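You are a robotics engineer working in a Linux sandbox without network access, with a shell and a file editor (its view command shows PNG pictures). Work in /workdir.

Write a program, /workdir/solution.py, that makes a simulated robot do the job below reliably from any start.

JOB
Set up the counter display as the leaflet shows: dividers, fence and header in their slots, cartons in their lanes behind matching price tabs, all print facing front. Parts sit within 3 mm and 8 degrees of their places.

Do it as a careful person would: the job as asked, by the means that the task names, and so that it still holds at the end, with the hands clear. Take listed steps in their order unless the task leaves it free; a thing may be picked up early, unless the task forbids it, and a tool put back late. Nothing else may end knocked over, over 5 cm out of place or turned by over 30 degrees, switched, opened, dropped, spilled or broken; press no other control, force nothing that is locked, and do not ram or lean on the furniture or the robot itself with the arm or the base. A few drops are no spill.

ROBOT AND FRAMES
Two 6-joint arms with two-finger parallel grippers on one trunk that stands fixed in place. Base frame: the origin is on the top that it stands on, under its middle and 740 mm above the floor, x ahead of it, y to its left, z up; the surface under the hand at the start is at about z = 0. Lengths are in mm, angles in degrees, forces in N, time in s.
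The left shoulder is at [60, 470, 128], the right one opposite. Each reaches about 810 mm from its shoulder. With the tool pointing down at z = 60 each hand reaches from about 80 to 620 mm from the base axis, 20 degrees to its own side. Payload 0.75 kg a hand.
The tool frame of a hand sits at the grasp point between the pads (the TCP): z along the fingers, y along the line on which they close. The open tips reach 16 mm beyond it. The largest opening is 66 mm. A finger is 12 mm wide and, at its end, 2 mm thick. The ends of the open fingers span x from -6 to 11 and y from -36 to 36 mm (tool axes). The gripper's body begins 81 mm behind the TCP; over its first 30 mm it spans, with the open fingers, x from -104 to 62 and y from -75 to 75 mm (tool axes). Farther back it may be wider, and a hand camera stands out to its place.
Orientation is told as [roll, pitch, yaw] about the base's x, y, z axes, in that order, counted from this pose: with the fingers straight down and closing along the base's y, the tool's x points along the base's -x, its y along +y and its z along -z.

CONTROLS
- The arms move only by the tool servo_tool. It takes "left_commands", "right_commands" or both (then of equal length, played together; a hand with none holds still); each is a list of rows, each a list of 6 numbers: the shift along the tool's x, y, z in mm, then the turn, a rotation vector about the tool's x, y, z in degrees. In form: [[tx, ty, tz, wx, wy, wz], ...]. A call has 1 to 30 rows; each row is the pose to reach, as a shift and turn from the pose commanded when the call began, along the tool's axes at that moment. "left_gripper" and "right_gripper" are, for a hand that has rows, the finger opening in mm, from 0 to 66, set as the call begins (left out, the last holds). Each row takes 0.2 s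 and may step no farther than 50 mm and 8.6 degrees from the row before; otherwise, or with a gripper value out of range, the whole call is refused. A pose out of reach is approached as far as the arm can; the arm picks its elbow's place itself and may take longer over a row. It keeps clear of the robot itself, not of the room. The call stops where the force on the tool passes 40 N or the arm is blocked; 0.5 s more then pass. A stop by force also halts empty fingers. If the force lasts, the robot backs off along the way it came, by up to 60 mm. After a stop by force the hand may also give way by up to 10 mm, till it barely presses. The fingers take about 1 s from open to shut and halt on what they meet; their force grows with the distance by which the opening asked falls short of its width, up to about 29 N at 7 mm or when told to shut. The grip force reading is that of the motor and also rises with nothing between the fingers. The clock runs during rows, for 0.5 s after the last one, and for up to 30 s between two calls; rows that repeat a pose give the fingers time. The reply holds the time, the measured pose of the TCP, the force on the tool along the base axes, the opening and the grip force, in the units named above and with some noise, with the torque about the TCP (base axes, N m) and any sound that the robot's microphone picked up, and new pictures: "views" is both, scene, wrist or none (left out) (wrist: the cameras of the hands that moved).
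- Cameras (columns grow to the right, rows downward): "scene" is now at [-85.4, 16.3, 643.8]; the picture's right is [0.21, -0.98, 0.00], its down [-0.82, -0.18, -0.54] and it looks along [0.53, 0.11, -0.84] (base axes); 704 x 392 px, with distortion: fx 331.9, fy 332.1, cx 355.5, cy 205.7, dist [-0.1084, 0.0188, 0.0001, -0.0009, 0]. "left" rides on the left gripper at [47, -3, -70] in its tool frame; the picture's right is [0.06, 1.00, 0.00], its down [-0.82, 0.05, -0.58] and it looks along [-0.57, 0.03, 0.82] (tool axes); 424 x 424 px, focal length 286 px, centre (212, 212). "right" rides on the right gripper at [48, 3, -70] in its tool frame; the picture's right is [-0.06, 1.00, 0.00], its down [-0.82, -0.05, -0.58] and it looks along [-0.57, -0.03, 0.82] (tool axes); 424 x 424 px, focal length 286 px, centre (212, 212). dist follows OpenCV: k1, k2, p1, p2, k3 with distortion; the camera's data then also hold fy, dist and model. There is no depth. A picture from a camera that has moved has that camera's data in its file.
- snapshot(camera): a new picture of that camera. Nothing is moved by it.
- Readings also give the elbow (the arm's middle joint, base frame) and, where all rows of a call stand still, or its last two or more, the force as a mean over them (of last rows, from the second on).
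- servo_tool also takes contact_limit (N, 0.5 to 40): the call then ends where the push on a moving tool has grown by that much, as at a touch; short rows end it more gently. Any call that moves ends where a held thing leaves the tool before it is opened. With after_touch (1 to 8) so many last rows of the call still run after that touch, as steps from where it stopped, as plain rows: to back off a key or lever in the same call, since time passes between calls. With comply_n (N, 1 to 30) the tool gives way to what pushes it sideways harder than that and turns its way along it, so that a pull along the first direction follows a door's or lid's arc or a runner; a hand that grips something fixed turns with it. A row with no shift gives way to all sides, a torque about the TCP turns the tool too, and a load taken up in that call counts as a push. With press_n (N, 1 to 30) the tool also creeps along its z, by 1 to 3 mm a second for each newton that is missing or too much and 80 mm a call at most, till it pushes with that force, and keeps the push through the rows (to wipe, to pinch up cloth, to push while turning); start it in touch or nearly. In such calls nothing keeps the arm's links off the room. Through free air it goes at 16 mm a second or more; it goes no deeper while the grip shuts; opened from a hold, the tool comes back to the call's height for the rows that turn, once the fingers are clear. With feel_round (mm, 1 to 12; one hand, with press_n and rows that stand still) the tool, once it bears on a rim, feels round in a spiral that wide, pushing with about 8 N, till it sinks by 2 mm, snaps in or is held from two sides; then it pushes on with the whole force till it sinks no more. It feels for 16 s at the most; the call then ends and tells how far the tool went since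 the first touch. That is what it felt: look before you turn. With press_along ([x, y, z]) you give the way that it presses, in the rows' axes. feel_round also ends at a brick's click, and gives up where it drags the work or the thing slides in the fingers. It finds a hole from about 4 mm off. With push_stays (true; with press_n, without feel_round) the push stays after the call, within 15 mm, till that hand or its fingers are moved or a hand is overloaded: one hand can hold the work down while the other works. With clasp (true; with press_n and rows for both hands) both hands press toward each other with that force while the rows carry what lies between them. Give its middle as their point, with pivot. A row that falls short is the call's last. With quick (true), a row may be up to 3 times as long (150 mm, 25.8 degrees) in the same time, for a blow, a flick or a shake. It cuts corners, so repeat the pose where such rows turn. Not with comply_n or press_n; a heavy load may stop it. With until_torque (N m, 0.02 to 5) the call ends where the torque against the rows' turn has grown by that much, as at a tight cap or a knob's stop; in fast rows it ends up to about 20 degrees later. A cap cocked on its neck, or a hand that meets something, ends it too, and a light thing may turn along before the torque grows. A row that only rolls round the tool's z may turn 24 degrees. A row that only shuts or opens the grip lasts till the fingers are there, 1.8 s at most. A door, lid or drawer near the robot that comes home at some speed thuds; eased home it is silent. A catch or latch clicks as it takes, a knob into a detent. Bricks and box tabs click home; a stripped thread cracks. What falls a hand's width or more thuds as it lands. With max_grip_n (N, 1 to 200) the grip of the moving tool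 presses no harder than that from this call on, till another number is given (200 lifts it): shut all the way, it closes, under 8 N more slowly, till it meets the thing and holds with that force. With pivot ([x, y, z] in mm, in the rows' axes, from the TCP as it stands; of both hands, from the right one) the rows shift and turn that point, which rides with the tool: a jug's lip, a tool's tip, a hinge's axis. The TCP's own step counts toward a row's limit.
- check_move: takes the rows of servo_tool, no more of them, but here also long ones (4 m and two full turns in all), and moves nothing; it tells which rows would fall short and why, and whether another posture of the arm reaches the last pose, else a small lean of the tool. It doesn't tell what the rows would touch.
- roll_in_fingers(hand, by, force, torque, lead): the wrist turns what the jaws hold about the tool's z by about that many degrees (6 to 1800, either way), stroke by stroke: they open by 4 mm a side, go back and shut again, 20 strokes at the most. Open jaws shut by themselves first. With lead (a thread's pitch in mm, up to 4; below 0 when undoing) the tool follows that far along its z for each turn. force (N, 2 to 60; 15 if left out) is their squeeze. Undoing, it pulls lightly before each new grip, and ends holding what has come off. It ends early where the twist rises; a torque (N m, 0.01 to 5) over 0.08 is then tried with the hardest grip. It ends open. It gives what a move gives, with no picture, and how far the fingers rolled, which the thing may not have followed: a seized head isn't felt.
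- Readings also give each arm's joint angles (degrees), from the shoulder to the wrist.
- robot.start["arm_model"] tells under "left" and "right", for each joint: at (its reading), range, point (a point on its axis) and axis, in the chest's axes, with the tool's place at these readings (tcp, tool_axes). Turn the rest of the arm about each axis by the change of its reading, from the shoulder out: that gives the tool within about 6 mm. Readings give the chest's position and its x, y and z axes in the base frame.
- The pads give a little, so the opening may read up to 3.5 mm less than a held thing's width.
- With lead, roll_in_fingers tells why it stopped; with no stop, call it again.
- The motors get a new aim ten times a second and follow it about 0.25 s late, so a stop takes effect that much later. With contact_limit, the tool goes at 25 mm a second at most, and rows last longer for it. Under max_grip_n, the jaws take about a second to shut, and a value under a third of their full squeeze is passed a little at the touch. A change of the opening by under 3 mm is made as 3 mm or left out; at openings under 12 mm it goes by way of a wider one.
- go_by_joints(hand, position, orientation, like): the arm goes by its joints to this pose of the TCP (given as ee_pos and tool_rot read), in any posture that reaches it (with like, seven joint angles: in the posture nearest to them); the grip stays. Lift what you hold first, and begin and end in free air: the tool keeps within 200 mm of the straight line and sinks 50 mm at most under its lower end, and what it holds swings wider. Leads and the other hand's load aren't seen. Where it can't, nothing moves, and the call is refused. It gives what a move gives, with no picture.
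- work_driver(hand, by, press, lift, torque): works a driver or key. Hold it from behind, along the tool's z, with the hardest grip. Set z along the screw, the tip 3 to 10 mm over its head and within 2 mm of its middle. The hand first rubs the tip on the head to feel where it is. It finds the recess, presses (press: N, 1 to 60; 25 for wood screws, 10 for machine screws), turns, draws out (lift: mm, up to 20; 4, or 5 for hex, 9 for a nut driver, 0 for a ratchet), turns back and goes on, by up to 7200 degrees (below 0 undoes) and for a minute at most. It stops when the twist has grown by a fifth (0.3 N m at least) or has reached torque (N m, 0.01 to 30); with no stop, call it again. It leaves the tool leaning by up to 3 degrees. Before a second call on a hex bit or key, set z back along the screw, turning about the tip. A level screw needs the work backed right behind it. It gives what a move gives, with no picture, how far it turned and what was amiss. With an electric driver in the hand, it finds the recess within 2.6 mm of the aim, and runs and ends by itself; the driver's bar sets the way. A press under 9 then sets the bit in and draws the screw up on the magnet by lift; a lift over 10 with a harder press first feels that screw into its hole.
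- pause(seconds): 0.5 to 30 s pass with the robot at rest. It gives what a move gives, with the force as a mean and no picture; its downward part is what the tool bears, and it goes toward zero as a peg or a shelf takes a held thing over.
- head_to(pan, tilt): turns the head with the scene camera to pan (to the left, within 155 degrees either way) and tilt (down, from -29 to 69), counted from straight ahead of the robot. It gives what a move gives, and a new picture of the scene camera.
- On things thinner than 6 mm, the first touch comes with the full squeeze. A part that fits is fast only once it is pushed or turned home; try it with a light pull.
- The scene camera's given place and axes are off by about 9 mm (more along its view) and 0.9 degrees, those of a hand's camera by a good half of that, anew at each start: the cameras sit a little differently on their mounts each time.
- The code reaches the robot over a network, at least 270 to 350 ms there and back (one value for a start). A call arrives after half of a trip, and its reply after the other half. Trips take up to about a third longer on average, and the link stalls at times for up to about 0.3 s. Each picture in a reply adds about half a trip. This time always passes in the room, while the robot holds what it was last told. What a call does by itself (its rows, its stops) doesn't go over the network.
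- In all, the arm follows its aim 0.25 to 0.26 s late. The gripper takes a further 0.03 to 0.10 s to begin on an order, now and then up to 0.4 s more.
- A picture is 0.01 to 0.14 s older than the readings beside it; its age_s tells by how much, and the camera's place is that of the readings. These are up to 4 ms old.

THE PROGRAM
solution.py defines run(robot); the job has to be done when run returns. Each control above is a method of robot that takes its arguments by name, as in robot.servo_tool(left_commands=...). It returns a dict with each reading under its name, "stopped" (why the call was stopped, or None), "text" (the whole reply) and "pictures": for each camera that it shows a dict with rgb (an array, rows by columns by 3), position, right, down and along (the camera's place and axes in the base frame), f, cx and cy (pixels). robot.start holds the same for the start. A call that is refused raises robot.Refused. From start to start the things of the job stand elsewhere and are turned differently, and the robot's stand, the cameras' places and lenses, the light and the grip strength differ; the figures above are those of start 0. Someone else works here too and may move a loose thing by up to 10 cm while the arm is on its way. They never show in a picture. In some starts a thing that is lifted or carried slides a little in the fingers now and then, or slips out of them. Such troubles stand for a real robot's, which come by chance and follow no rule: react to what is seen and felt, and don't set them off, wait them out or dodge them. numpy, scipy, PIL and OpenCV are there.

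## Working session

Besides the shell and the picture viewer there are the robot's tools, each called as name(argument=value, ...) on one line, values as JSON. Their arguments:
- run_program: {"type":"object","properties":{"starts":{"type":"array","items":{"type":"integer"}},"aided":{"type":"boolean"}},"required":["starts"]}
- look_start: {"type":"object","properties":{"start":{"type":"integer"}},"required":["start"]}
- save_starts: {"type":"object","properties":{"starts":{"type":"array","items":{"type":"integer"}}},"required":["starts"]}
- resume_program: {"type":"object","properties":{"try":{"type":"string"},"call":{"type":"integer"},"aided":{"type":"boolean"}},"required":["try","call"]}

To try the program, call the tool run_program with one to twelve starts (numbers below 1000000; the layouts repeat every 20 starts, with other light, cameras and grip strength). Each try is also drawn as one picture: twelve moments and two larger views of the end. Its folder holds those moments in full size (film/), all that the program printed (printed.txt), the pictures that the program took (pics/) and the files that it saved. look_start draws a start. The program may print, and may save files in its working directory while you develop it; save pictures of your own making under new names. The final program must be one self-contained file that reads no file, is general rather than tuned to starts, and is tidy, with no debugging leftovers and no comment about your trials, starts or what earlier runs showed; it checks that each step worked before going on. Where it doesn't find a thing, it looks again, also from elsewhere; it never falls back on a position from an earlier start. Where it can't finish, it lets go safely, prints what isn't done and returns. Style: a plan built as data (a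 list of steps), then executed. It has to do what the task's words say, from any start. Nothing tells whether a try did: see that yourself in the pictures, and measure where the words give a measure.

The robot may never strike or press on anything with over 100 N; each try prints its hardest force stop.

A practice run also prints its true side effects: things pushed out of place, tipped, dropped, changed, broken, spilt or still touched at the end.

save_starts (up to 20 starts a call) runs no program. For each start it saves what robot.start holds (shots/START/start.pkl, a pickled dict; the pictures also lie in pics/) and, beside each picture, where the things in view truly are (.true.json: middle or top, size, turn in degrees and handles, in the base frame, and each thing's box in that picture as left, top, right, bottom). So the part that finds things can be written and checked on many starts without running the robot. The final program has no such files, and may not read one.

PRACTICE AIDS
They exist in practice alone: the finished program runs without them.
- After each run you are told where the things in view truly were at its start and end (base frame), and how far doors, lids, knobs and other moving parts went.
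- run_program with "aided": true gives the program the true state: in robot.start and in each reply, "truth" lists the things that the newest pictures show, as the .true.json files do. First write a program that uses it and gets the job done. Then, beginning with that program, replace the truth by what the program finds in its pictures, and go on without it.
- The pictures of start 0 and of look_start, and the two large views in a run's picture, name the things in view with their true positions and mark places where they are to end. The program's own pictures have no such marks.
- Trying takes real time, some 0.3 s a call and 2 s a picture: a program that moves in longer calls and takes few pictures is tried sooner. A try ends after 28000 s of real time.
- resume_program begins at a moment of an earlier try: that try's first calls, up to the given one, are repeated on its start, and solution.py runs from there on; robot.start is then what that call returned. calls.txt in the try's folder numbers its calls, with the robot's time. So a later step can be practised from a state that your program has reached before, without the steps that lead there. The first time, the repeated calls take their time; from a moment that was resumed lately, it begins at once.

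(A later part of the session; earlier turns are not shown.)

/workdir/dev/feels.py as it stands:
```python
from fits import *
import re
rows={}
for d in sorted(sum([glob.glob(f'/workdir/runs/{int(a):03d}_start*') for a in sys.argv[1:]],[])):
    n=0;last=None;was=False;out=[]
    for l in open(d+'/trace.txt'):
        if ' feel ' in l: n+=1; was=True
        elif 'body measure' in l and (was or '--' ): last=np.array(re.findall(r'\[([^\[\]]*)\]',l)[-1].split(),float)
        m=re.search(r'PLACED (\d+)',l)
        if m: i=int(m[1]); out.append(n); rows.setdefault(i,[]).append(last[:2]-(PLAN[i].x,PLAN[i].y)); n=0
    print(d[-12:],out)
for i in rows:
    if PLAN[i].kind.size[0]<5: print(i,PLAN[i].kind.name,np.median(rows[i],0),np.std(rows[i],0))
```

View /workdir/pics/f.png

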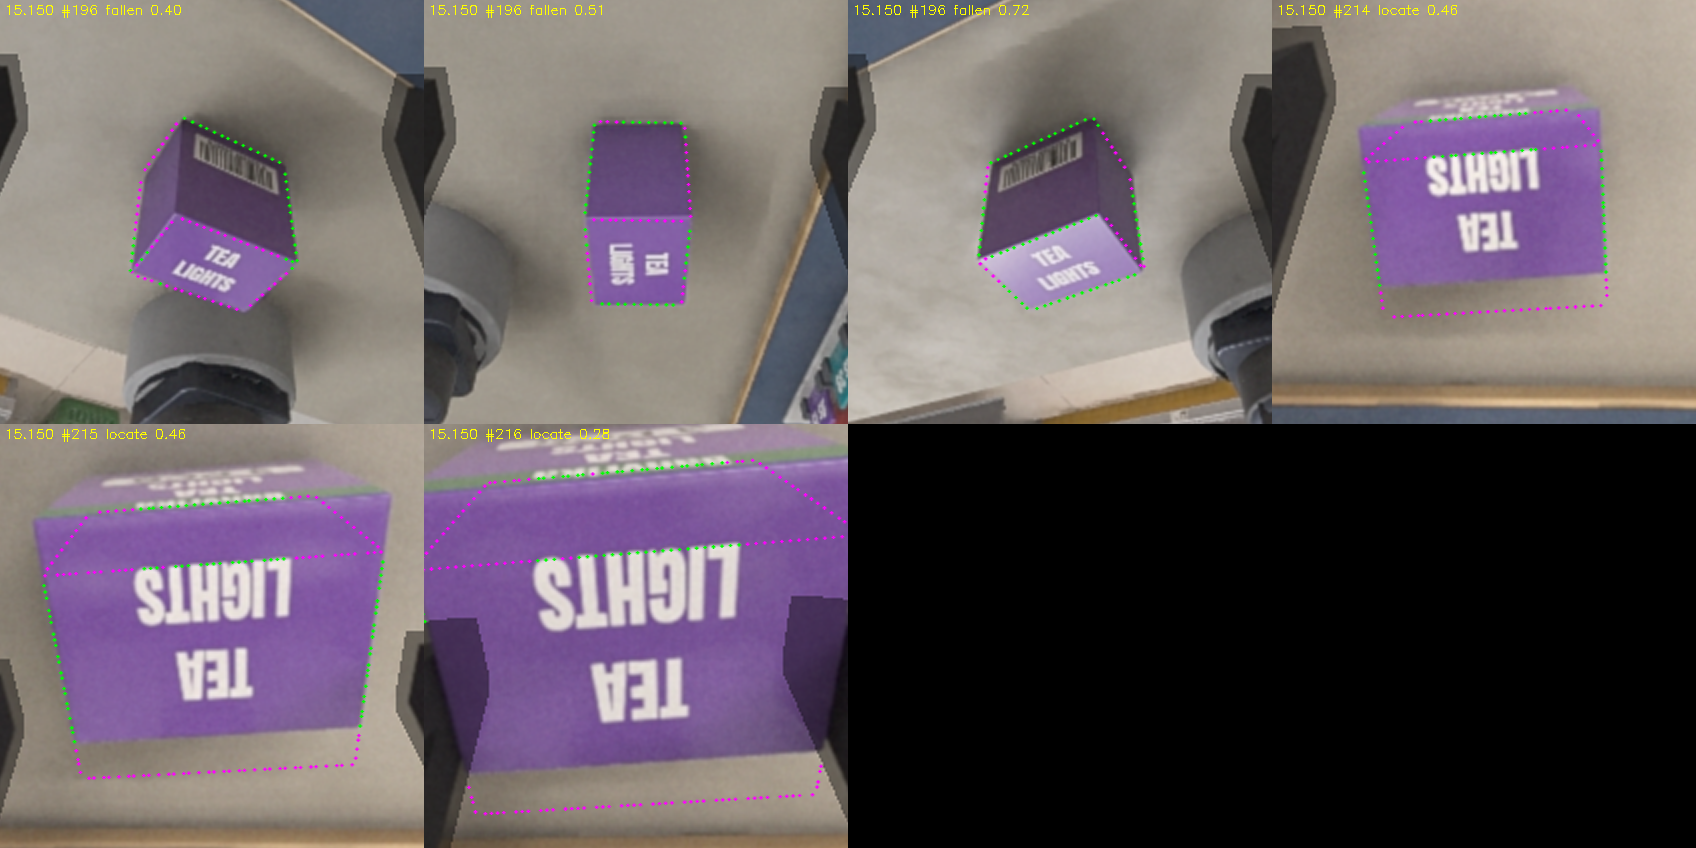

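```bash
cd /workdir/dev; F='cam sight\|tray_in\|REPLY\|settle'; ./tr 15.144 170 | awk '/PLACED 14/{f=1} f' | grep -v "$F" | head -30; echo;  ./tr 15.145 170 | awk '/PLACED 13/{f=1} f' | grep -v "$F" | head -90
```

```text
[596 1292s] PLACED 14 straw carton [-1.1 -0.5 -0.6 -0.0 0.0 -0.2]
[599 1304s] LEG straw carton ('left', 'final', 15, 'yaw -180 tilt 38') cpu 87
[601 1307s] #264 body locate straw carton 0.7 96 moved [-3.2 -3.1 0.2 0.2 0.2 -1.1] at [130.0 345.2 42.1 -0.2 -0.2 -2.1]
[601 1307s] print side 1.0
[601 1307s] LEG straw carton ('left', 'final', 16, 'yaw -180 tilt 38') cpu 87
[604 1319s] #265 body locate straw carton 0.9 103 moved [0.0 -0.0 0.1 -0.1 0.2 0.1] at [129.9 345.3 42.2 -0.1 -0.5 -2.0]
[606 1320s] #266 body locate straw carton 0.9 113 moved [-0.2 -0.4 -0.1 0. 0.0 -0.0] at [130.2 345.7 42.1 -0.1 -0.5 -2.1]
[612 1331s] #267 body locate straw carton P0.9 moved [1.2 0.3 -2.2 -0. 0. -0.2] at [131.0 344.0 42.3 -0.4 -1.1 -2.2]
[613 1334s] glide left [-0.8 0.3 -0.0 0.1 -0.2 -0.1] F [1. -0.4 -2.4]
[616 1340s] #269 body measure straw carton P0.9 moved [0.0 -0.0 -0.0 0.1 -0.0 0.0] at [-35.9 -0.4 149.4 0.3 -0.9 0.5]
[620 1352s] feel left [0.2 0.6 0.9 0.0 0. -0.] F [2.2 -2.9 -0.8]
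[621 1352s] #271 body measure straw carton P0.9 moved [0. -0.0 -0.0 0.1 -0.0 0.0] at [-37.2 0.7 137.2 0.1 -0.0 0.0]
[625 1365s] feel left [1.1 -0.1 1.4 -0.3 -0.0 -0.0] F [0.7 -3.2 -0.6]
[626 1365s] #273 body measure straw carton P0.9 moved [0. -0.0 -0.0 0.1 -0.0 0.0] at [-34.6 -0.5 78.7 -0.1 0.0 -0.0]
[630 1377s] feel left [5.4 1.4 1.0 0.2 -0.6 -0.0] F [1. -1.1 3.1]
[631 1377s] #275 body measure straw carton P0.9 moved [2.4 -0.1 -0.9 -0.6 -6.2 -0.2] at [-27.0 1.0 57.8 -0.5 5.5 -0.3]
[636 1385s] glide left [3.5 1.1 1.5 0.0 -0.3 0.4] F [2.2 1.6 5.]
[638 1390s] glide left [-10.7 -4.2 -10.5 0.8 0.9 -0.8] F [0.5 -1.7 -2.3]
[639 1390s] #277 body check straw carton P0.3 moved [8.0 -1.2 5.0 0.2 1.4 0.6] at [-21.7 -1.2 52.5 0.2 1.4 0.6]
[639 1390s] SETBACK the straw carton is off its place
[644 1405s] LEG straw carton ('right', 'final', 3, 'yaw -0 tilt -10') cpu 90
[646 1410s] #279 body locate straw carton P0.1 moved [2.4 -0.3 0.7 0.0 -5.0 -0.0] at [-24.2 -0.9 53.3 0.1 6.4 0.6]
[646 1410s] FORGET straw carton [331.8 -49.0 70.1] lose
[646 1410s] SETBACK the straw carton is not where it was
[682 1475s] SETBACK no straw carton was found
[718 1537s] SETBACK no straw carton was found
[754 1600s] SETBACK no straw carton was found
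[790 1662s] SETBACK no straw carton was found
[826 1724s] SETBACK no straw carton was found
[862 1786s] SETBACK no straw carton was found

[528 1178s] PLACED 13 peg carton [-1.3 -0.0 0.3 0.0 0.1 -0.2]
[530 1183s] LEG straw carton ('left', 'final', 17, 'yaw -180 tilt 38') cpu 87
[532 1188s] #240 body locate straw carton 0.6 100 moved [-3.5 -1.8 -0.2 0.2 0.0 1.1] at [127.7 256.5 41.6 -0.2 -0.0 1.0]
[532 1188s] print side 1.0
[532 1188s] LEG straw carton ('left', 'final', 17, 'yaw -180 tilt 38') cpu 88
[535 1200s] #241 body locate straw carton 0.9 108 moved [0.3 -0.4 0.2 -0.0 0.1 -0.0] at [127.3 257.0 41.9 -0.2 -0.2 0.9]
[537 1202s] #242 body locate straw carton 0.9 126 moved [-0.3 0.0 -0.0 -0.0 0.0 0.0] at [127.7 256.9 41.8 -0.1 -0.3 1.0]
[542 1211s] #243 body locate straw carton P0.9 moved [-0.8 -0.1 0.3 -0. 0. 0.0] at [127.6 257.8 42.3 0.0 -0.1 1.0]
[543 1214s] glide left [-0.7 0.7 -2.0 0.2 0.2 0.1] F [0.4 -0.3 -3.3]
[546 1220s] #245 body measure straw carton P1.0 moved [0.0 0.0 0.0 -0.0 0.0 -0.0] at [22. 0.3 107.4 0.9 0.1 -0.4]
[550 1232s] feel left [-0.3 1.0 1.2 -0.2 0.0 0.3] F [1.4 -4. -0.5]
[551 1232s] #247 body measure straw carton P1.0 moved [-0. 0. 0. -0.0 -0.0 -0.0] at [23.6 1.5 100.1 -0.2 0.2 0.2]
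[554 1242s] feel left [0.4 -1.5 2.9 0.3 -0.7 -0.6] F [0. 0.6 3.3]
[555 1242s] #249 body measure straw carton P0.9 moved [0.5 0.8 -0.8 1.3 -0.6 0.5] at [24.8 -0.9 81.3 1.8 -0.0 -0.2]
[560 1254s] glide left [-0.7 -0.0 -0.1 0.4 0.0 -0.0] F [-2. 0.7 6.7]
[562 1258s] glide left [1.8 3.2 -13.2 0.9 1.1 0.9] F [0.2 -1.6 -3.7]
[563 1258s] #251 body check straw carton P-0.8 moved [-4.8 -3.6 21.7 0.1 -0.0 2.1] at [26.3 -3.6 69.2 0.1 -0.0 2.1]
[563 1258s] SETBACK the straw carton could not be made out in its place
[568 1274s] LEG straw carton ('right', 'final', 3, 'yaw -0 tilt -10') cpu 91
[570 1279s] #253 body locate straw carton P-0.8 moved [-10.0 -11.8 -0.9 0.8 -0.3 -4.9] at [41.2 11.8 46.6 -0.8 0.3 -4.9]
[570 1279s] FORGET straw carton [379.1 -65.8 65.1] lose
[570 1279s] SETBACK the straw carton is not where it was
[573 1286s] #255 body add straw carton 0.3 10 moved [-11.6 -1.0 -0. 0. -0. -2.5] at [39.7 -8.1 47.5 -0. -0. -42.6]
[588 1334s] #256 fallen straw carton 0.9 6 [374.1 -76.7 90.1] [[-1.0, 0.01, 0.0], [0.01, 0.9, 0.4], [-0.0, 0.43, -0.9]]
[588 1334s] faces [[1.0, -0.01, -0.0], [0.01, 0.9, 0.4], [0.0, -0.43, 0.9]]
[588 1334s] RIGHT straw carton right 0 [140. 0. 47.5] [0. 0. 1.] tool z [-0. 0.4 -0.9]
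[591 1348s] #257 body locate straw carton 0.5 65 moved [0.4 -1.2 0.2 0.1 0.0 -0.6] at [25.8 -9.9 73.3 25.3 0.4 -1.2]
[593 1351s] #258 body locate straw carton 0.8 129 moved [-0.6 0.9 0.2 -0.1 0.4 1.5] at [26.4 -10.8 73.1 25.4 -0.3 0.1]
[597 1359s] #259 body locate straw carton P0.9 moved [-0.1 0.6 1.8 -0. 0.0 -0.2] at [26.4 -11.2 72.3 25.4 -0.3 0.]
[598 1362s] glide right [-0.4 0.8 -4.1 0.1 -0.1 0.2] F [0.2 0.2 -3.]
[600 1367s] #261 body measure straw carton P0.9 moved [0.0 -0.0 -0.0 0.0 0.0 0.0] at [-206.9 65.0 52.0 -0.1 -0.2 0.1]
[602 1371s] glide right [1.7 0.6 1.3 0.1 -0.3 -0.0] F [-0.6 1.6 3.7]
[604 1376s] glide right [-0.1 0.3 -2.7 -0.0 0.0 -0.] F [-0.2 1.2 -1.7]
[615 1412s] #263 fallen straw carton 0.9 3 [141.5 1.2 48.2] [[-1.0, 0.0, 0.0], [-0.0, -1.0, 0.0], [0.01, 0.01, 1.0]]
[615 1412s] faces [[1.0, -0.0, -0.0], [0.0, 1.0, -0.0], [0.01, 0.01, 1.0]]
[615 1412s] LEG straw carton ('right', 'final', 3, 'yaw -0 tilt -10') cpu 99
[618 1424s] #264 body locate straw carton 0.5 54 moved [-0.2 0.7 -0.0 -0. -0.0 -0.1] at [-206.0 66.7 29.8 0. 0.0 -0.3]
[620 1427s] #265 body locate straw carton 0.7 125 moved [-0.1 -0.1 -0.2 0.1 0.0 0.1] at [-205.9 66.8 29.6 -0.1 -0.0 -0.1]
[625 1437s] #266 body locate straw carton P0.9 moved [-0.9 -0.1 0.2 0.0 0.0 -0.0] at [-206.2 67.9 30.4 0.0 0.3 -0.1]
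[626 1440s] glide right [-0.8 0.0 -3.8 -0.1 0.2 -0.2] F [0.4 0.3 -3.9]
[629 1445s] #268 body measure straw carton P0.9 moved [0.0 -0. -0.0 0.0 0.0 0.0] at [24.9 0.7 114.3 -0.3 0.4 0.5]
[633 1456s] feel right [-0.0 -0.1 0.3 0.0 0.0 -0.1] F [1.7 2.8 0.7]
[634 1456s] #270 body measure straw carton P0.9 moved [-0.0 0. 0.0 -0.0 -0.0 -0.] at [25.2 -0.2 99.8 -0.0 0.0 -0.0]
[636 1466s] feel right [-0.7 -0.9 0.2 0.0 -0.0 -0.1] F [2.1 4.1 -0.3]
[637 1466s] #272 body measure straw carton P0.9 moved [0.0 -0. -0.0 0.0 0.0 0.0] at [24.7 -1.1 77.9 -0.0 -0.0 -0.0]
[642 1474s] glide right [0.3 0.2 1.2 0.0 -0.1 0.0] F [0.4 0.9 4.4]
[644 1479s] glide right [0.4 0.6 -2.6 -0.3 -0.1 -0.0] F [1.2 0.2 -1.9]
[645 1479s] #274 body check straw carton P0.9 moved [-0.0 0.0 0.9 0.0 0.1 0.1] at [31.1 0.0 48.4 0.0 0.1 0.1]
[645 1479s] PLACED 14 straw carton [-0.0 0.0 0.9 0.0 0.1 0.1]
[647 1484s] LEG straw carton ('left', 'final', 13, 'yaw -180 tilt 38') cpu 102
[649 1488s] #276 body locate straw carton 0.8 114 moved [-4.2 -3.9 -0.3 0.4 0.1 -0.1] at [128.0 344.7 41.5 -0.4 -0.1 -1.9]
[649 1488s] print side 1.0
[649 1488s] LEG straw carton ('left', 'final', 13, 'yaw -180 tilt 38') cpu 103
[652 1500s] #277 body locate straw carton 0.9 108 moved [0.5 -0.5 0.0 -0.0 0.1 -0.1] at [127.5 345.2 41.5 -0.3 -0.3 -2.0]
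[654 1502s] #278 body locate straw carton 0.9 120 moved [-0.3 0.1 0.0 -0.0 0.0 0.0] at [127.8 345.1 41.6 -0.3 -0.4 -2.]
[660 1513s] #279 body locate straw carton P0.9 moved [0.2 -0.1 0.3 0. 0. 0.3] at [127.9 345.5 41.5 -0.3 -0.3 -1.6]
[661 1516s] glide left [-0.6 -0.2 -0.8 -0.1 0.1 -0.2] F [0.1 1.4 -3.]
[664 1523s] #281 body measure straw carton P0.9 moved [-0.0 0.0 0.0 -0.1 0.4 -0.1] at [-37.5 -0.1 145.9 0.4 -0.3 -0.1]
[667 1533s] feel left [-0.0 1.0 -1.6 0.3 -0.0 -0.0] F [1.4 -2.6 -0.9]
[668 1533s] #283 body measure straw carton P0.9 moved [-0. 0.0 0.0 -0.0 0.0 -0.0] at [-37.7 1.5 134.7 0.2 0.0 -0.0]
[671 1545s] feel left [1.3 -0.9 4.6 0.0 -0.5 -0.2] F [-1.6 1.3 4.1]
[672 1545s] #285 body measure straw carton P0.9 moved [0.1 0.1 -0.2 0.5 -0.3 0.2] at [-34.2 -0.2 82.3 0.7 -0.1 -0.0]
[673 1547s] glide left [0.4 -0.3 -2.1 0.0 0.1 -0.0] F [-0.4 0.1 -2.7]
[674 1547s] #287 body measure straw carton P0.9 moved [0.0 -0. -0.0 0.1 0.1 0.1] at [-34.7 -0.4 86.5 1.0 -0.0 -0.1]
[678 1559s] feel left [0.5 1.2 0.0 0.2 0.0 0.0] F [0.2 2.1 0.1]
[679 1559s] #289 body measure straw carton P0.9 moved [0.0 -0.0 -0.0 0.1 -0.0 0.1] at [-35.1 2.0 77.5 0.5 0.1 0.0]
[684 1572s] feel left [3.8 0.2 3.8 -0.0 -0.6 0.2] F [1. -2.6 5.8]
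[685 1572s] #291 body measure straw carton P0.9 moved [1.1 -0.2 -0.4 -0.3 -4.2 0.4] at [-28.6 0.9 59.1 -0.0 3.6 -0.4]
[690 1581s] glide left [4.9 1.9 2.5 -0.1 -0.2 0.7] F [3.7 -1.7 7.4]
[692 1585s] glide left [-12.8 -1.9 -14.5 1.0 1.2 -0.3] F [-0.1 -1.1 -2.5]
[693 1585s] #293 body check straw carton P0.2 moved [10.9 1.5 3.0 0.2 1.3 0.9] at [-18.8 1.5 50.5 0.2 1.3 0.9]
[693 1585s] SETBACK the straw carton could not be made out in its place
[699 1602s] LEG straw carton ('right', 'final', 0, 'yaw -0 tilt -0') cpu 107
[701 1607s] #295 body locate straw carton P-0.7 moved [10.5 1.0 -1.8 -0.1 -1.2 3.3] at [-40.3 -1.0 45.6 0.1 1.2 3.3]
[701 1607s] FORGET straw carton [318.1 -66. 65.1] lose
[701 1607s] SETBACK the straw carton is not where it was
[718 1642s] #297 body add straw carton 0.3 16 moved [-0.0 -0.2 -0. 0. 0. -7.0] at [-15.9 -20. 47.5 0. -0. -87.1]
[734 1694s] #298 fallen straw carton 0.8 6 [318.5 -66.4 74.3] [[-0.98, -0.04, 0.1], [-0.04, 1.0, -0.0], [-0.19, -0.01, -0.9]]
[734 1694s] faces [[0.98, 0.04, -0.1], [-0.04, 1.0, -0.0], [0.19, 0.01, 0.9]]
[734 1694s] RIGHT straw carton right 4 [140. 0. 47.5] [0. 0. 1.] tool z [-0.0 -0.0 -1.]
[737 1708s] #299 body locate straw carton 0.3 34 moved [8.6 -1.0 0.3 0.5 -0.0 -1.7] at [-37.7 0.2 58.7 -1.1 10.9 0.5]
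[737 1708s] FORGET straw carton [318.5 -66.4 74.3] lose
[737 1708s] SETBACK the straw carton is not where it was
[768 1767s] #301 body add straw carton 0.2 17 moved [1.1 4.4 -0. -0. 0. 10.2] at [-20.9 24.4 47.5 -0. -0. 80.0]
[783 1817s] #302 fallen straw carton 0.8 6 [319.1 -67.4 74.8] [[0.98, 0.01, -0.2], [0.02, -1.0, 0.0], [-0.22, -0.05, -0.9]]
[783 1817s] faces [[0.98, 0.01, -0.2], [-0.02, 1.0, -0.0], [0.22, 0.05, 0.9]]
[783 1817s] RIGHT straw carton right 6 [140. 0. 47.5] [0. 0. 1.] tool z [-0.0 -0.0 -1.]
[786 1830s] #303 body locate straw carton 0.3 44 moved [9.7 -1.5 -0.1 -0.3 0.3 0.6] at [-38.2 0. 59.2 -2.2 12.4 1.4]
[786 1830s] FORGET straw carton [319.1 -67.4 74.8] lose
[786 1830s] SETBACK the straw carton is not where it was
```

```bash
cd /workdir/dev; python hit.py 15.145:298,299,303
```

```text
(no output)
```

View /workdir/pics/f.png

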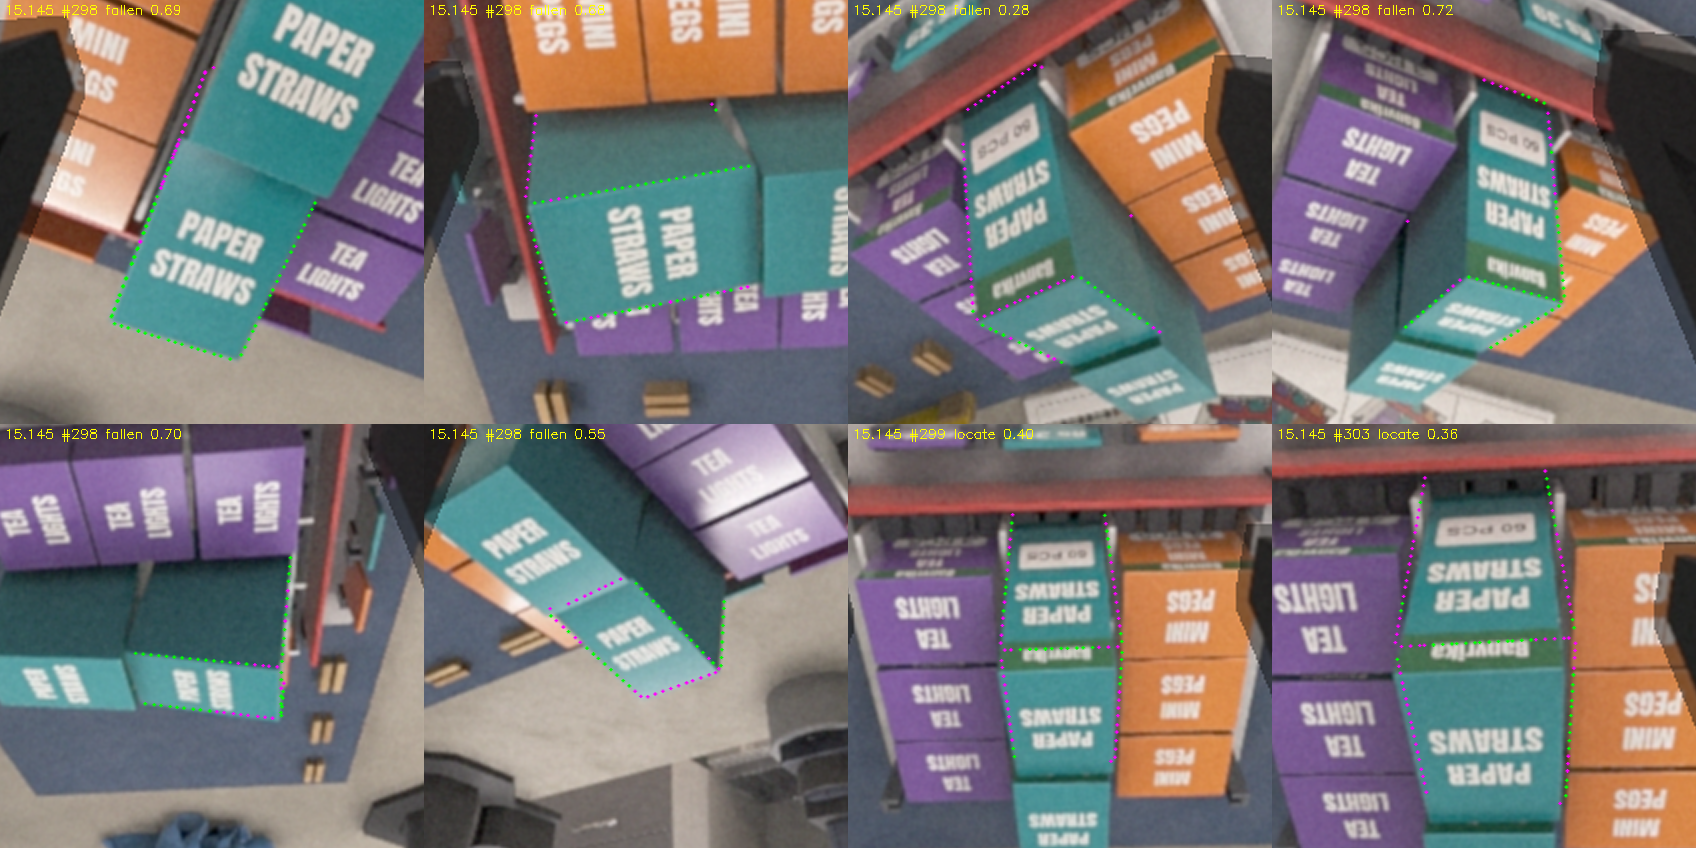

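```bash
cd /workdir/dev; F='cam sight\|tray_in\|REPLY\|settle'; ./tr 15.148 150 | awk '/PLACED 14/{f=1} f' | grep -v "$F" | grep -v "locate" | head -90
```

```text
[561 1212s] PLACED 14 straw carton [-1.7 -1.3 -0.5 -0.0 0.0 -0.4]
[564 1223s] LEG straw carton ('left', 'final', 16, 'yaw -180 tilt 38') cpu 91
[566 1227s] print side 1.0
[566 1227s] LEG straw carton ('left', 'final', 16, 'yaw -180 tilt 38') cpu 91
[576 1252s] glide left [-0.7 1.8 -1.6 0.1 -0.0 0.3] F [0.4 -0.1 -4.3]
[579 1258s] #285 body measure straw carton P0.9 moved [0.0 -0.0 -0.0 0.1 0.0 0.1] at [-33.5 0.3 148.6 0.5 -1. 0.8]
[583 1270s] feel left [-0.2 0.9 4.1 -0.2 -0.0 0.1] F [0.3 -3.2 0.4]
[584 1270s] #287 body measure straw carton P0.9 moved [0. -0.0 0. 0.0 0.0 0.0] at [-37.2 0.4 140.9 -0.1 0.0 0.0]
[587 1283s] feel left [-0.7 -2.1 3.3 0.0 -0.7 -0.6] F [-0.8 -4.5 6.6]
[588 1283s] #289 body measure straw carton P0.9 moved [0.1 0.4 -0.2 0.7 0.0 0.1] at [-35.4 -2.6 81.2 0.7 -0.8 -0.3]
[590 1288s] SETBACK the left hand met something on its way down
[595 1308s] #291 body measure straw carton P-0.5 moved [8.4 0.3 -22.6 -0.6 -18.6 1.1] at [-187.4 17.8 74.6 14.8 15.2 -90.6]
[595 1308s] SETBACK the straw carton has shifted in the fingers
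[597 1312s] glide left [1.2 0.8 -0.5 0.0 -0.2 0.3] F [0.8 0.1 1.4]
[599 1316s] glide left [0.5 1.3 -3.1 0.0 0.1 0.4] F [-0.8 -0.9 -2.7]
[602 1325s] LEG straw carton ('right', 'final', 3, 'yaw -180 tilt -0') cpu 94
[604 1331s] FORGET straw carton [161.4 -39.1 45.4] lose
[604 1331s] SETBACK the straw carton is not where it was
[608 1341s] #295 body add straw carton 0.8 47 moved [-0.5 -1.6 -0. 0. 0. -1.5] at [-184.0 0.0 29.9 0. -0. -91.6]
[620 1392s] #296 fallen straw carton 0.9 4 [164.6 -35.3 48.9] [[0.04, 1.0, -0.0], [-1.0, 0.04, 0.0], [0.02, 0.02, 1.0]]
[620 1392s] faces [[-0.04, -1.0, 0.0], [1.0, -0.04, -0.0], [0.02, 0.02, 1.0]]
[620 1392s] LEG straw carton ('right', 'final', 3, 'yaw -180 tilt -0') cpu 98
[629 1414s] glide right [-0.0 -0.1 -1.4 0.1 0.0 -0.0] F [0.4 0. -3.3]
[632 1422s] #301 body measure straw carton P0.9 moved [0.0 -0. -0.0 0.0 0.0 0.0] at [-36.5 1.0 149.0 -0.0 0.3 0.2]
[635 1432s] feel right [0.1 -0.1 0.7 -0.1 0.0 -0.1] F [3.3 5.3 0.8]
[636 1432s] #303 body measure straw carton P0.9 moved [0.0 -0. -0.0 0.0 0.0 0.0] at [-35.2 0.0 137.0 -0.0 -0.0 -0.1]
[640 1446s] feel right [-0.4 -0.6 -1.9 -0.0 -0. 0.0] F [1.5 1.1 1.1]
[641 1446s] #305 body measure straw carton P0.9 moved [0. 0.0 0.0 -0.0 0.0 0.0] at [-33.8 -0.7 75.3 -0. -0.0 -0.0]
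[644 1456s] feel right [-1.1 -0.0 -1.6 -0.2 0.0 -0.1] F [0.8 2. 1.1]
[645 1456s] #307 body measure straw carton P0.9 moved [0.0 0. -0.0 -0.0 -0.0 0.0] at [-29.6 0.0 53.4 -0.2 0.1 -0.1]
[648 1460s] glide right [0. -0.2 -0.4 0.2 -0.1 0.0] F [0.8 0.6 1.8]
[650 1465s] glide right [0.6 0.6 -2.7 0.1 -0.0 0.0] F [-0.2 0.5 -2.5]
[651 1465s] #309 body check straw carton P0.9 moved [1.9 0.6 -1.3 -0.0 -0.1 -0.1] at [-27.8 0.6 46.1 -0.0 -0.1 -0.1]
[651 1465s] SETBACK the straw carton is off its place
[656 1480s] LEG straw carton ('right', 'final', 3, 'yaw -0 tilt -10') cpu 101
[666 1501s] glide right [0.0 0.4 -4.2 -0.0 -0.0 0.0] F [1. -0.1 -3.4]
[669 1504s] #315 body measure straw carton P0.9 moved [-0.1 0.0 0.0 -0.2 1.3 0.0] at [-38.7 -0.1 149.7 -0.1 1.6 0.1]
[671 1513s] feel right [-0.5 -0.7 -0.0 -0.0 -0.1 0.1] F [2.6 4.5 1.]
[672 1513s] #317 body measure straw carton P0.9 moved [-0.0 -0. 0.0 -0. 0.0 0.0] at [-37.5 -0.7 136.7 0.0 -0.1 0.1]
[677 1528s] feel right [0.6 -1.4 -1.8 -0.3 -0.0 -0.1] F [0.1 1.2 1.]
[678 1528s] #319 body measure straw carton P0.9 moved [0. -0. -0. 0.0 0.0 0.0] at [-33.9 -2.0 75.2 -0.3 0.0 -0.1]
[682 1540s] feel right [-1. 0.1 -1.7 -0.2 0.1 0.1] F [0.3 0.6 1.8]
[683 1540s] #321 body measure straw carton P0.9 moved [-0.0 -0. 0.0 -0.0 0.0 0.0] at [-31.0 -0.2 53.1 -0.3 0.2 0.0]
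[687 1545s] glide right [0.2 0.2 0.5 0.3 -0.1 -0.0] F [0.4 0.5 -0.2]
[689 1550s] glide right [0.7 -0.3 -2.6 -0.0 -0.1 0.0] F [1.4 1.3 -2.]
[690 1550s] #323 body check straw carton P0.9 moved [-0.0 0.2 -1.3 0.0 0.3 0.1] at [-29.8 0.2 46.1 0.0 0.3 0.1]
[690 1550s] PLACED 15 straw carton [-0.0 0.2 -1.3 0.0 0.3 0.1]
[692 1554s] LEG header ('right', 'final', 9, 'yaw 90 tilt -30') cpu 104
[694 1559s] print side 1.0
[694 1559s] LEG header ('right', 'final', 9, 'yaw 90 tilt -30') cpu 104
[705 1583s] glide right [0.1 0.4 -1.1 0.2 -0.2 0.1] F [-0.4 0.3 -2.2]
[710 1593s] #330 body measure header 0.7 207 moved [-1.0 -0.0 -0.2 0.4 0.1 0.6] at [87.0 1.3 120.2 -0.0 -0.8 -1.0]
[712 1602s] feel right [1.0 -1.5 6.5 0.3 -0.4 -0.2] F [3.6 2.3 2.7]
[714 1602s] #333 body measure header 0.7 227 moved [-0.1 0.1 -0.6 0.0 0.1 0.0] at [84.5 -2.7 110.5 0.0 -0.4 -0.4]
[715 1605s] glide right [-0.1 0.9 -1.4 0.1 0.0 -0.2] F [-2.3 -1.3 -3.1]
[717 1605s] #337 body measure header 0.7 225 moved [0.1 0.3 -0.4 0.1 0.0 0.3] at [84.7 -3.2 113.3 0.1 -0.3 -1.1]
[721 1618s] feel right [-1.0 0.0 -0.0 0.1 0.0 -0.0] F [2.9 2.8 -0.7]
[723 1618s] #341 body measure header 0.6 194 moved [0.5 0.1 -0.3 -0.3 -0.3 0.3] at [81.6 -0.9 103.5 0.4 0.6 -0.3]
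[724 1626s] glide right [-0.2 0.2 2.2 0.1 0.3 -0.2] F [1.6 -0.4 4.7]
[726 1630s] glide right [0.0 -0.1 -5.6 -0.1 0.1 0.0] F [0.6 0.8 -2.8]
[728 1630s] #344 body check header 0.8 213 moved [2.0 3.2 0.3 -0.0 -0.6 -0.2] at [84.3 3.2 70.3 -0.0 -0.6 -0.2]
[728 1630s] SETBACK the header is off its place
[734 1649s] LEG header ('right', 'final', 9, 'yaw 90 tilt -30') cpu 109
[745 1671s] glide right [-0.3 0.1 -5.1 -0.1 -0.0 0.1] F [0.9 1.5 -2.1]
[750 1679s] #350 body measure header 0.7 213 moved [-2.0 -0.0 0.2 0.2 -0.1 0.6] at [82.5 1.1 116.8 -0.1 0.2 -0.8]
[752 1688s] feel right [-0.1 0.8 1.0 0.1 0.0 -0.0] F [0.1 1.3 3.6]
[754 1688s] #353 body measure header 0.6 156 moved [-1.4 0.0 0.3 0.0 3.9 -0.0] at [83.0 -2.8 104.4 -3.8 -0.0 -0.0]
[755 1696s] feel right [2.5 -2.1 4.7 0.2 -0.3 -0.1] F [4.9 2.8 3.7]
[757 1696s] #356 body measure header 0.7 155 moved [-0.4 0.4 -0.3 -0.1 2.1 0.2] at [85.2 -3.5 108.1 -1.9 -0.1 -0.3]
[758 1704s] feel right [2.0 -3.9 6.3 0.0 -0.4 -0.3] F [0.9 -0.2 0.2]
[760 1704s] #360 body measure header 0.6 157 moved [-0.1 0.0 0.2 0.1 0.8 0.0] at [86.5 -4.2 109.3 -0.8 -0.5 -0.3]
[761 1708s] glide right [-0.5 0.8 -0.0 0.2 0.0 0.1] F [0.2 0.5 -2.7]
[763 1708s] #364 body measure header 0.7 177 moved [-0.2 0.0 -0.0 0.1 0. -0.0] at [87.2 -3.5 116.1 -0.6 -0.6 -0.3]
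[766 1719s] feel right [-4. 4.5 -0.6 0.5 0.0 0.6] F [-0.4 0.9 2.3]
[768 1719s] #368 body measure header 0.7 141 moved [-0.4 0.0 -0.5 -0.1 5.9 -0.0] at [78.2 -1.6 103.1 -5.4 0.0 0.6]
[770 1729s] feel right [0.5 -2.1 4.9 0.0 -0.5 0.0] F [1.9 1.8 0.]
[772 1729s] #371 body measure header 0.7 132 moved [-0.5 0.2 1.2 -0.2 1.9 -0.0] at [83.6 -2.2 107.6 -1.9 -0.3 0.2]
[773 1732s] glide right [-0.1 0.3 -1.5 0.2 0.0 0.0] F [1.3 0.9 -1.9]
[775 1732s] #375 body measure header 0.7 160 moved [-0.5 -0. -0.2 0.1 -0.0 -0.1] at [84.5 -1.9 116.5 -1.7 -0.4 0.2]
[779 1744s] feel right [0.6 -1.0 -3.2 -0.1 0.3 0.0] F [0.5 0.6 -0.5]
[781 1744s] #379 body measure header 0.6 95 moved [0.9 0.0 0.1 0.0 0.1 -0.0] at [83.0 -0.0 99.6 -0.1 0.4 -0.0]
[782 1752s] glide right [-0.8 0.9 3.0 0.2 -0.0 0.0] F [0.6 -0.5 2.9]
[784 1756s] glide right [-0.4 0.3 -0.7 0.4 0.0 -0.0] F [0. 0.8 -1.9]
[786 1756s] #383 body check header 0.8 206 moved [2.1 4.3 0.4 -0.0 -0.5 -0.3] at [84.4 4.3 70.4 -0.0 -0.5 -0.3]
[786 1756s] SETBACK the header is off its place
[792 1776s] LEG header ('right', 'final', 9, 'yaw 90 tilt -30') cpu 117
[802 1798s] glide right [-0.4 -0.2 -4.1 -0.1 -0.1 0.4] F [1.2 1.4 -2.7]
[807 1805s] #389 body measure header 0.7 237 moved [-2.2 0.0 -2.7 0.4 0.4 0.5] at [82.6 -0.9 122.1 -0.7 -0.1 -0.7]
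[809 1815s] feel right [-0.2 0.5 -2. -0.1 0.1 0.0] F [1.6 1.4 1.2]
[811 1815s] #392 body measure header 0.6 157 moved [1.1 0.5 -0.2 0.1 -0.1 0.4] at [82.6 -1.1 101.2 0.0 0.3 -0.4]
```

```bash
cd /workdir/dev; F='cam sight\|tray_in\|REPLY\|settle'; ./tr 15.147 150 | awk '/PLACED 15/{f=1} f' | grep -v "$F" | grep -v "locate" | head -70; python feels.py 15
```

```text
[622 1317s] PLACED 15 straw carton [-1.1 -1.6 -0.4 0.0 0.0 0.2]
[625 1328s] LEG header ('right', 'final', 9, 'yaw 90 tilt -30') cpu 93
[627 1332s] print side 1.0
[627 1332s] LEG header ('right', 'final', 9, 'yaw 90 tilt -30') cpu 94
[638 1355s] glide right [-0.7 -0.4 -1.1 0.1 -0.2 0.1] F [-0.4 0.3 -2.2]
[643 1364s] #280 body measure header 0.7 197 moved [-1.0 -0.2 1.0 0.3 0.0 0.1] at [83.6 1.3 114.9 -0.4 -0.4 -0.5]
[645 1373s] feel right [0.8 -1.6 0.5 0.1 0.1 -0.1] F [-0.5 0.3 3.2]
[647 1373s] #283 body measure header 0.7 163 moved [-0.5 -0.0 0.0 0.1 3.2 -0.0] at [83.0 -4.8 104.3 -3.1 -0.0 -0.1]
[648 1381s] feel right [-0.4 -1.5 5.4 0.2 -0.3 -0.1] F [3.6 2.4 0.6]
[650 1381s] #287 body measure header 0.7 159 moved [0.0 -0.0 0.1 0.2 0.3 -0.1] at [82.4 -1.1 109.1 -0.1 -0.6 -0.2]
[651 1384s] glide right [-1.0 -1.4 0.5 0.0 0.0 0.2] F [1.1 -0.3 -2.7]
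[653 1384s] #291 body measure header 0.7 170 moved [-0.7 0.0 0.2 -0.0 0.0 0.0] at [81.4 -2.2 115.9 -0.1 -0.5 -0.0]
[657 1396s] feel right [2.2 0.1 4.8 0.4 -0.0 -0.3] F [2.3 0.1 10.1]
[659 1396s] #294 body measure header 0.5 105 moved [-1.6 0.2 1.4 -0.5 1.1 0.3] at [84.7 0.9 108.7 -0.6 0.7 -0.4]
[659 1396s] #295 body measure header 0.5 106 moved [-1.5 0.2 1.3 -0.6 1.1 0.3] at [84.7 0.8 108.7 -0.6 0.7 -0.4]
[660 1399s] glide right [0.0 0.8 -1.4 0.1 -0.1 0.2] F [0.5 0.2 -2.1]
[662 1399s] #299 body measure header 0.5 134 moved [1.5 -0.5 -1.2 0.5 -0.3 -0.4] at [85.9 -0.1 114.8 -0.1 -0.2 -0.1]
[662 1399s] #300 body measure header 0.5 131 moved [1.4 -0.5 -1.2 0.6 -0.2 -0.3] at [85.9 -0.1 114.8 -0.1 -0.2 -0.1]
[666 1411s] feel right [-0.0 0.3 4.9 0.7 -0.0 -0.3] F [1.9 0.8 7.9]
[668 1411s] #304 body measure header 0.6 141 moved [0.0 0.0 -0.1 0.0 1.2 0.0] at [81.4 -1.1 108.7 -0.4 -0.0 -0.3]
[669 1414s] glide right [-1.7 0.1 1.2 0.0 0. 0.1] F [1.1 1.3 -2.4]
[671 1414s] #307 body measure header 0.6 143 moved [-0.5 0.0 0.5 0.1 0.1 -0.1] at [79.7 -0.8 116.8 -0.5 -0.2 -0.0]
[674 1425s] feel right [-3.2 5.2 -0.6 0.5 0.1 0.4] F [3. 4.3 4.8]
[676 1425s] #311 body measure header 0.6 118 moved [-0.8 -0.0 0.1 -0.0 4.2 -0.0] at [79.3 -0.1 103.5 -3.6 0.0 0.4]
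[677 1429s] glide right [-0.5 1.2 -3.3 0.1 0.1 0.0] F [0.2 0.7 -3.2]
[679 1429s] #315 body measure header 0.6 129 moved [0.6 0.0 -0.3 -0.2 0.0 0.3] at [79.4 -0.0 117.8 -3.4 0.4 0.2]
[682 1440s] feel right [-0.5 1.3 4.9 0.9 0.1 -0.2] F [-0.8 -0.7 3.7]
[684 1440s] #319 body measure header 0.7 131 moved [-0.1 -0.0 -0.0 -0.0 1.1 0.0] at [81.4 2.2 108.6 -0.2 0.2 -0.2]
[685 1443s] glide right [-0.2 0.6 -0.3 0.0 0.1 -0.0] F [0.7 0.4 -2.9]
[687 1443s] #323 body measure header 0.6 135 moved [-0.4 -0.3 0.4 0.0 -0.0 0.5] at [81.0 3.1 115.0 -0.1 0.7 -0.6]
[689 1453s] feel right [-3.2 3.0 -1.8 -0.0 0.2 0.7] F [0.1 1.1 0.5]
[691 1453s] #327 body measure header 0.8 111 moved [-1.7 0.0 0.7 0.0 4.1 0.1] at [79.7 -1.6 102.3 -4.1 0.2 0.5]
[693 1463s] feel right [-0.0 -0.8 5.1 0.2 -0.5 0.1] F [2.9 3.7 1.9]
[695 1463s] #331 body measure header 0.8 118 moved [0.0 -0.0 -0.0 -0.1 0.4 0.3] at [81.6 -0.3 108.7 -0.1 -0.2 -0.0]
[696 1466s] glide right [-1.1 -0.1 1.2 0.2 -0. 0.1] F [1.1 0. -3.7]
[698 1466s] #335 body measure header 0.8 147 moved [-0.5 -0.2 0.6 -0.1 -0.1 0.4] at [80.3 0.4 116.4 0.2 0.1 -0.1]
[702 1479s] feel right [1.9 0.2 4.4 0.3 -0.1 -0.1] F [0.7 -1.6 7.1]
[704 1479s] #339 body measure header 0.9 114 moved [-2.1 -1.0 0.5 -0.1 0.5 0.2] at [84.6 1.2 108.2 -0.4 0.2 -0.1]
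[705 1482s] glide right [0.0 0.3 -2.0 -0.2 0.0 0.0] F [1.2 -0.4 -3.6]
[707 1482s] #343 body measure header 0.8 142 moved [1.2 -0.6 -0.3 -0.0 -0.0 0.0] at [85.2 0.9 113.8 -0.3 0.5 -0.1]
[710 1492s] feel right [0.2 1.2 5.1 0.6 -0.4 -0.0] F [-1.5 -0.3 5.7]
[712 1492s] #347 body measure header 0.9 117 moved [0.1 -0.0 -0.2 -0.1 0.5 0.0] at [82.3 -1.5 108.7 -0.0 -0.3 -0.0]
[713 1495s] glide right [0.0 -0.5 -1.7 0.2 -0.0 0.1] F [1. 0.9 -2.7]
[715 1495s] #351 body measure header 0.9 135 moved [0.6 -0.7 -0.3 -0.0 -0.4 0.] at [83.2 -2.1 113.5 0.7 -0.3 0.1]
[715 1495s] SETBACK the header would not go in
[725 1527s] #355 body measure header 0.7 118 moved [-0.2 0.2 0.3 -0.1 -0.5 -0.4] at [80.3 1.4 114.2 0.3 0.0 0.5]
[727 1536s] feel right [0.9 1.3 4.0 0.2 -0.1 -0.1] F [1.2 1.5 7.6]
[729 1536s] #358 body measure header 0.7 102 moved [0.4 0.5 -0.7 -0.2 0.8 -0.1] at [83.0 -1.2 107.8 -0.6 -0.0 0.0]
[730 1539s] glide right [1.3 1.2 -0.1 -0.1 -0.1 -0.0] F [-0.2 -0.8 -2.]
[732 1539s] #362 body measure header 0.7 121 moved [0.9 -0.5 -1.1 0.0 -0.3 -0.3] at [85.4 -1.4 116.0 -0.3 -0.5 0.2]
[736 1551s] feel right [1.3 0.5 5.6 0.8 0.1 -0.3] F [-0.2 0.2 7.4]
[738 1551s] #366 body measure header 0.7 116 moved [1.1 0.4 -0.5 -0.2 0.5 0.0] at [83.5 -1.6 109.1 0.2 0.2 -0.3]
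[739 1554s] glide right [0.3 1.6 -0.3 0.2 -0.0 0.0] F [0.1 0.2 -2.1]
[741 1554s] #369 body measure header 0.8 134 moved [1.9 -0.7 -2.8 -0.1 -0.4 -0.4] at [84.6 -2.9 115.8 1.0 0.0 0.3]
[745 1565s] feel right [-0.1 -0.5 -4.1 -0.3 0.4 0.2] F [0.4 -0.7 -0.4]
[747 1565s] #373 body measure header 0.7 102 moved [0.0 -0.0 0.1 0.4 -0.6 0.0] at [83.0 -1.4 98.9 0.1 0.2 -0.1]
[748 1572s] glide right [0.7 -0.8 2.0 0.0 -0.0 -0.2] F [1.1 0.7 1.8]
[750 1577s] glide right [-0.1 -0.3 -0.5 -0.1 0.0 -0.1] F [-0.5 0.9 -2.6]
[752 1577s] #377 body check header 0.7 210 moved [1.4 -2.6 -0.6 0.2 -2.8 -0.3] at [83.7 -2.6 69.3 0.2 -2.8 -0.3]
[752 1577s] PLACED 16 header [1.4 -2.6 -0.6 0.2 -2.8 -0.3]
015_start140 [1, 1, 1, 6]
015_start141 [1, 1, 1, 3, 1, 1, 1, 1, 1, 1, 2, 1, 1, 2, 2, 3, 8]
015_start142 [1, 1, 1, 1, 1, 2, 1, 1, 1, 1, 2, 2, 1, 2, 2, 4, 1]
015_start143 [1, 1]
015_start144 [1, 1, 1, 1, 1, 1, 2, 1, 1, 1, 2, 1, 1, 2, 2]
015_start145 [1, 1, 1, 1, 1, 1, 1, 1, 1, 1, 2, 1, 2, 2, 4, 8, 7]
015_start146 [4, 1, 1, 1, 1, 1, 1, 1, 1, 1, 2, 1, 1, 2, 2, 5, 2]
015_start147 [1, 1, 1, 1, 4, 1, 1, 1, 1, 1, 2, 1, 1, 2, 2, 3, 13]
015_start148 [1, 1, 1, 1, 6, 1, 3, 1, 1, 1, 2, 1, 1, 2, 2, 8, 10]
015_start149 [1, 1, 1, 1, 2, 1, 2, 2]
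015_start150 [1, 1, 1, 1, 4, 1, 1, 4, 1]
015_start152 [1, 1, 1, 2, 1, 1, 1, 1, 1, 1, 2, 1, 1, 2, 4, 3, 6]
0 divider [-0.76 -0.2 ] [0.31 0.33]
1 divider [-0.86 -0.14] [0.31 0.36]
2 divider [-0.86 -0.36] [0.36 0.44]
3 divider [-0.86 -0.43] [0.32 0.18]
4 fence [-0.3  -0.45] [0.23 0.37]
5 purple tab [-0.4  -0.24] [0.21 4.75]
6 teal tab [-0.25  0.74] [0.14 0.89]
7 orange tab [-0.37  1.25] [0.32 1.08]
16 header [ 0.29 -1.2 ] [0.77 1.03]
```

```bash
cd /workdir/dev; python hit.py 15.148:330,344,383 15.147:280,323,377 s=1 crop=424
```

```text
(no output)
```

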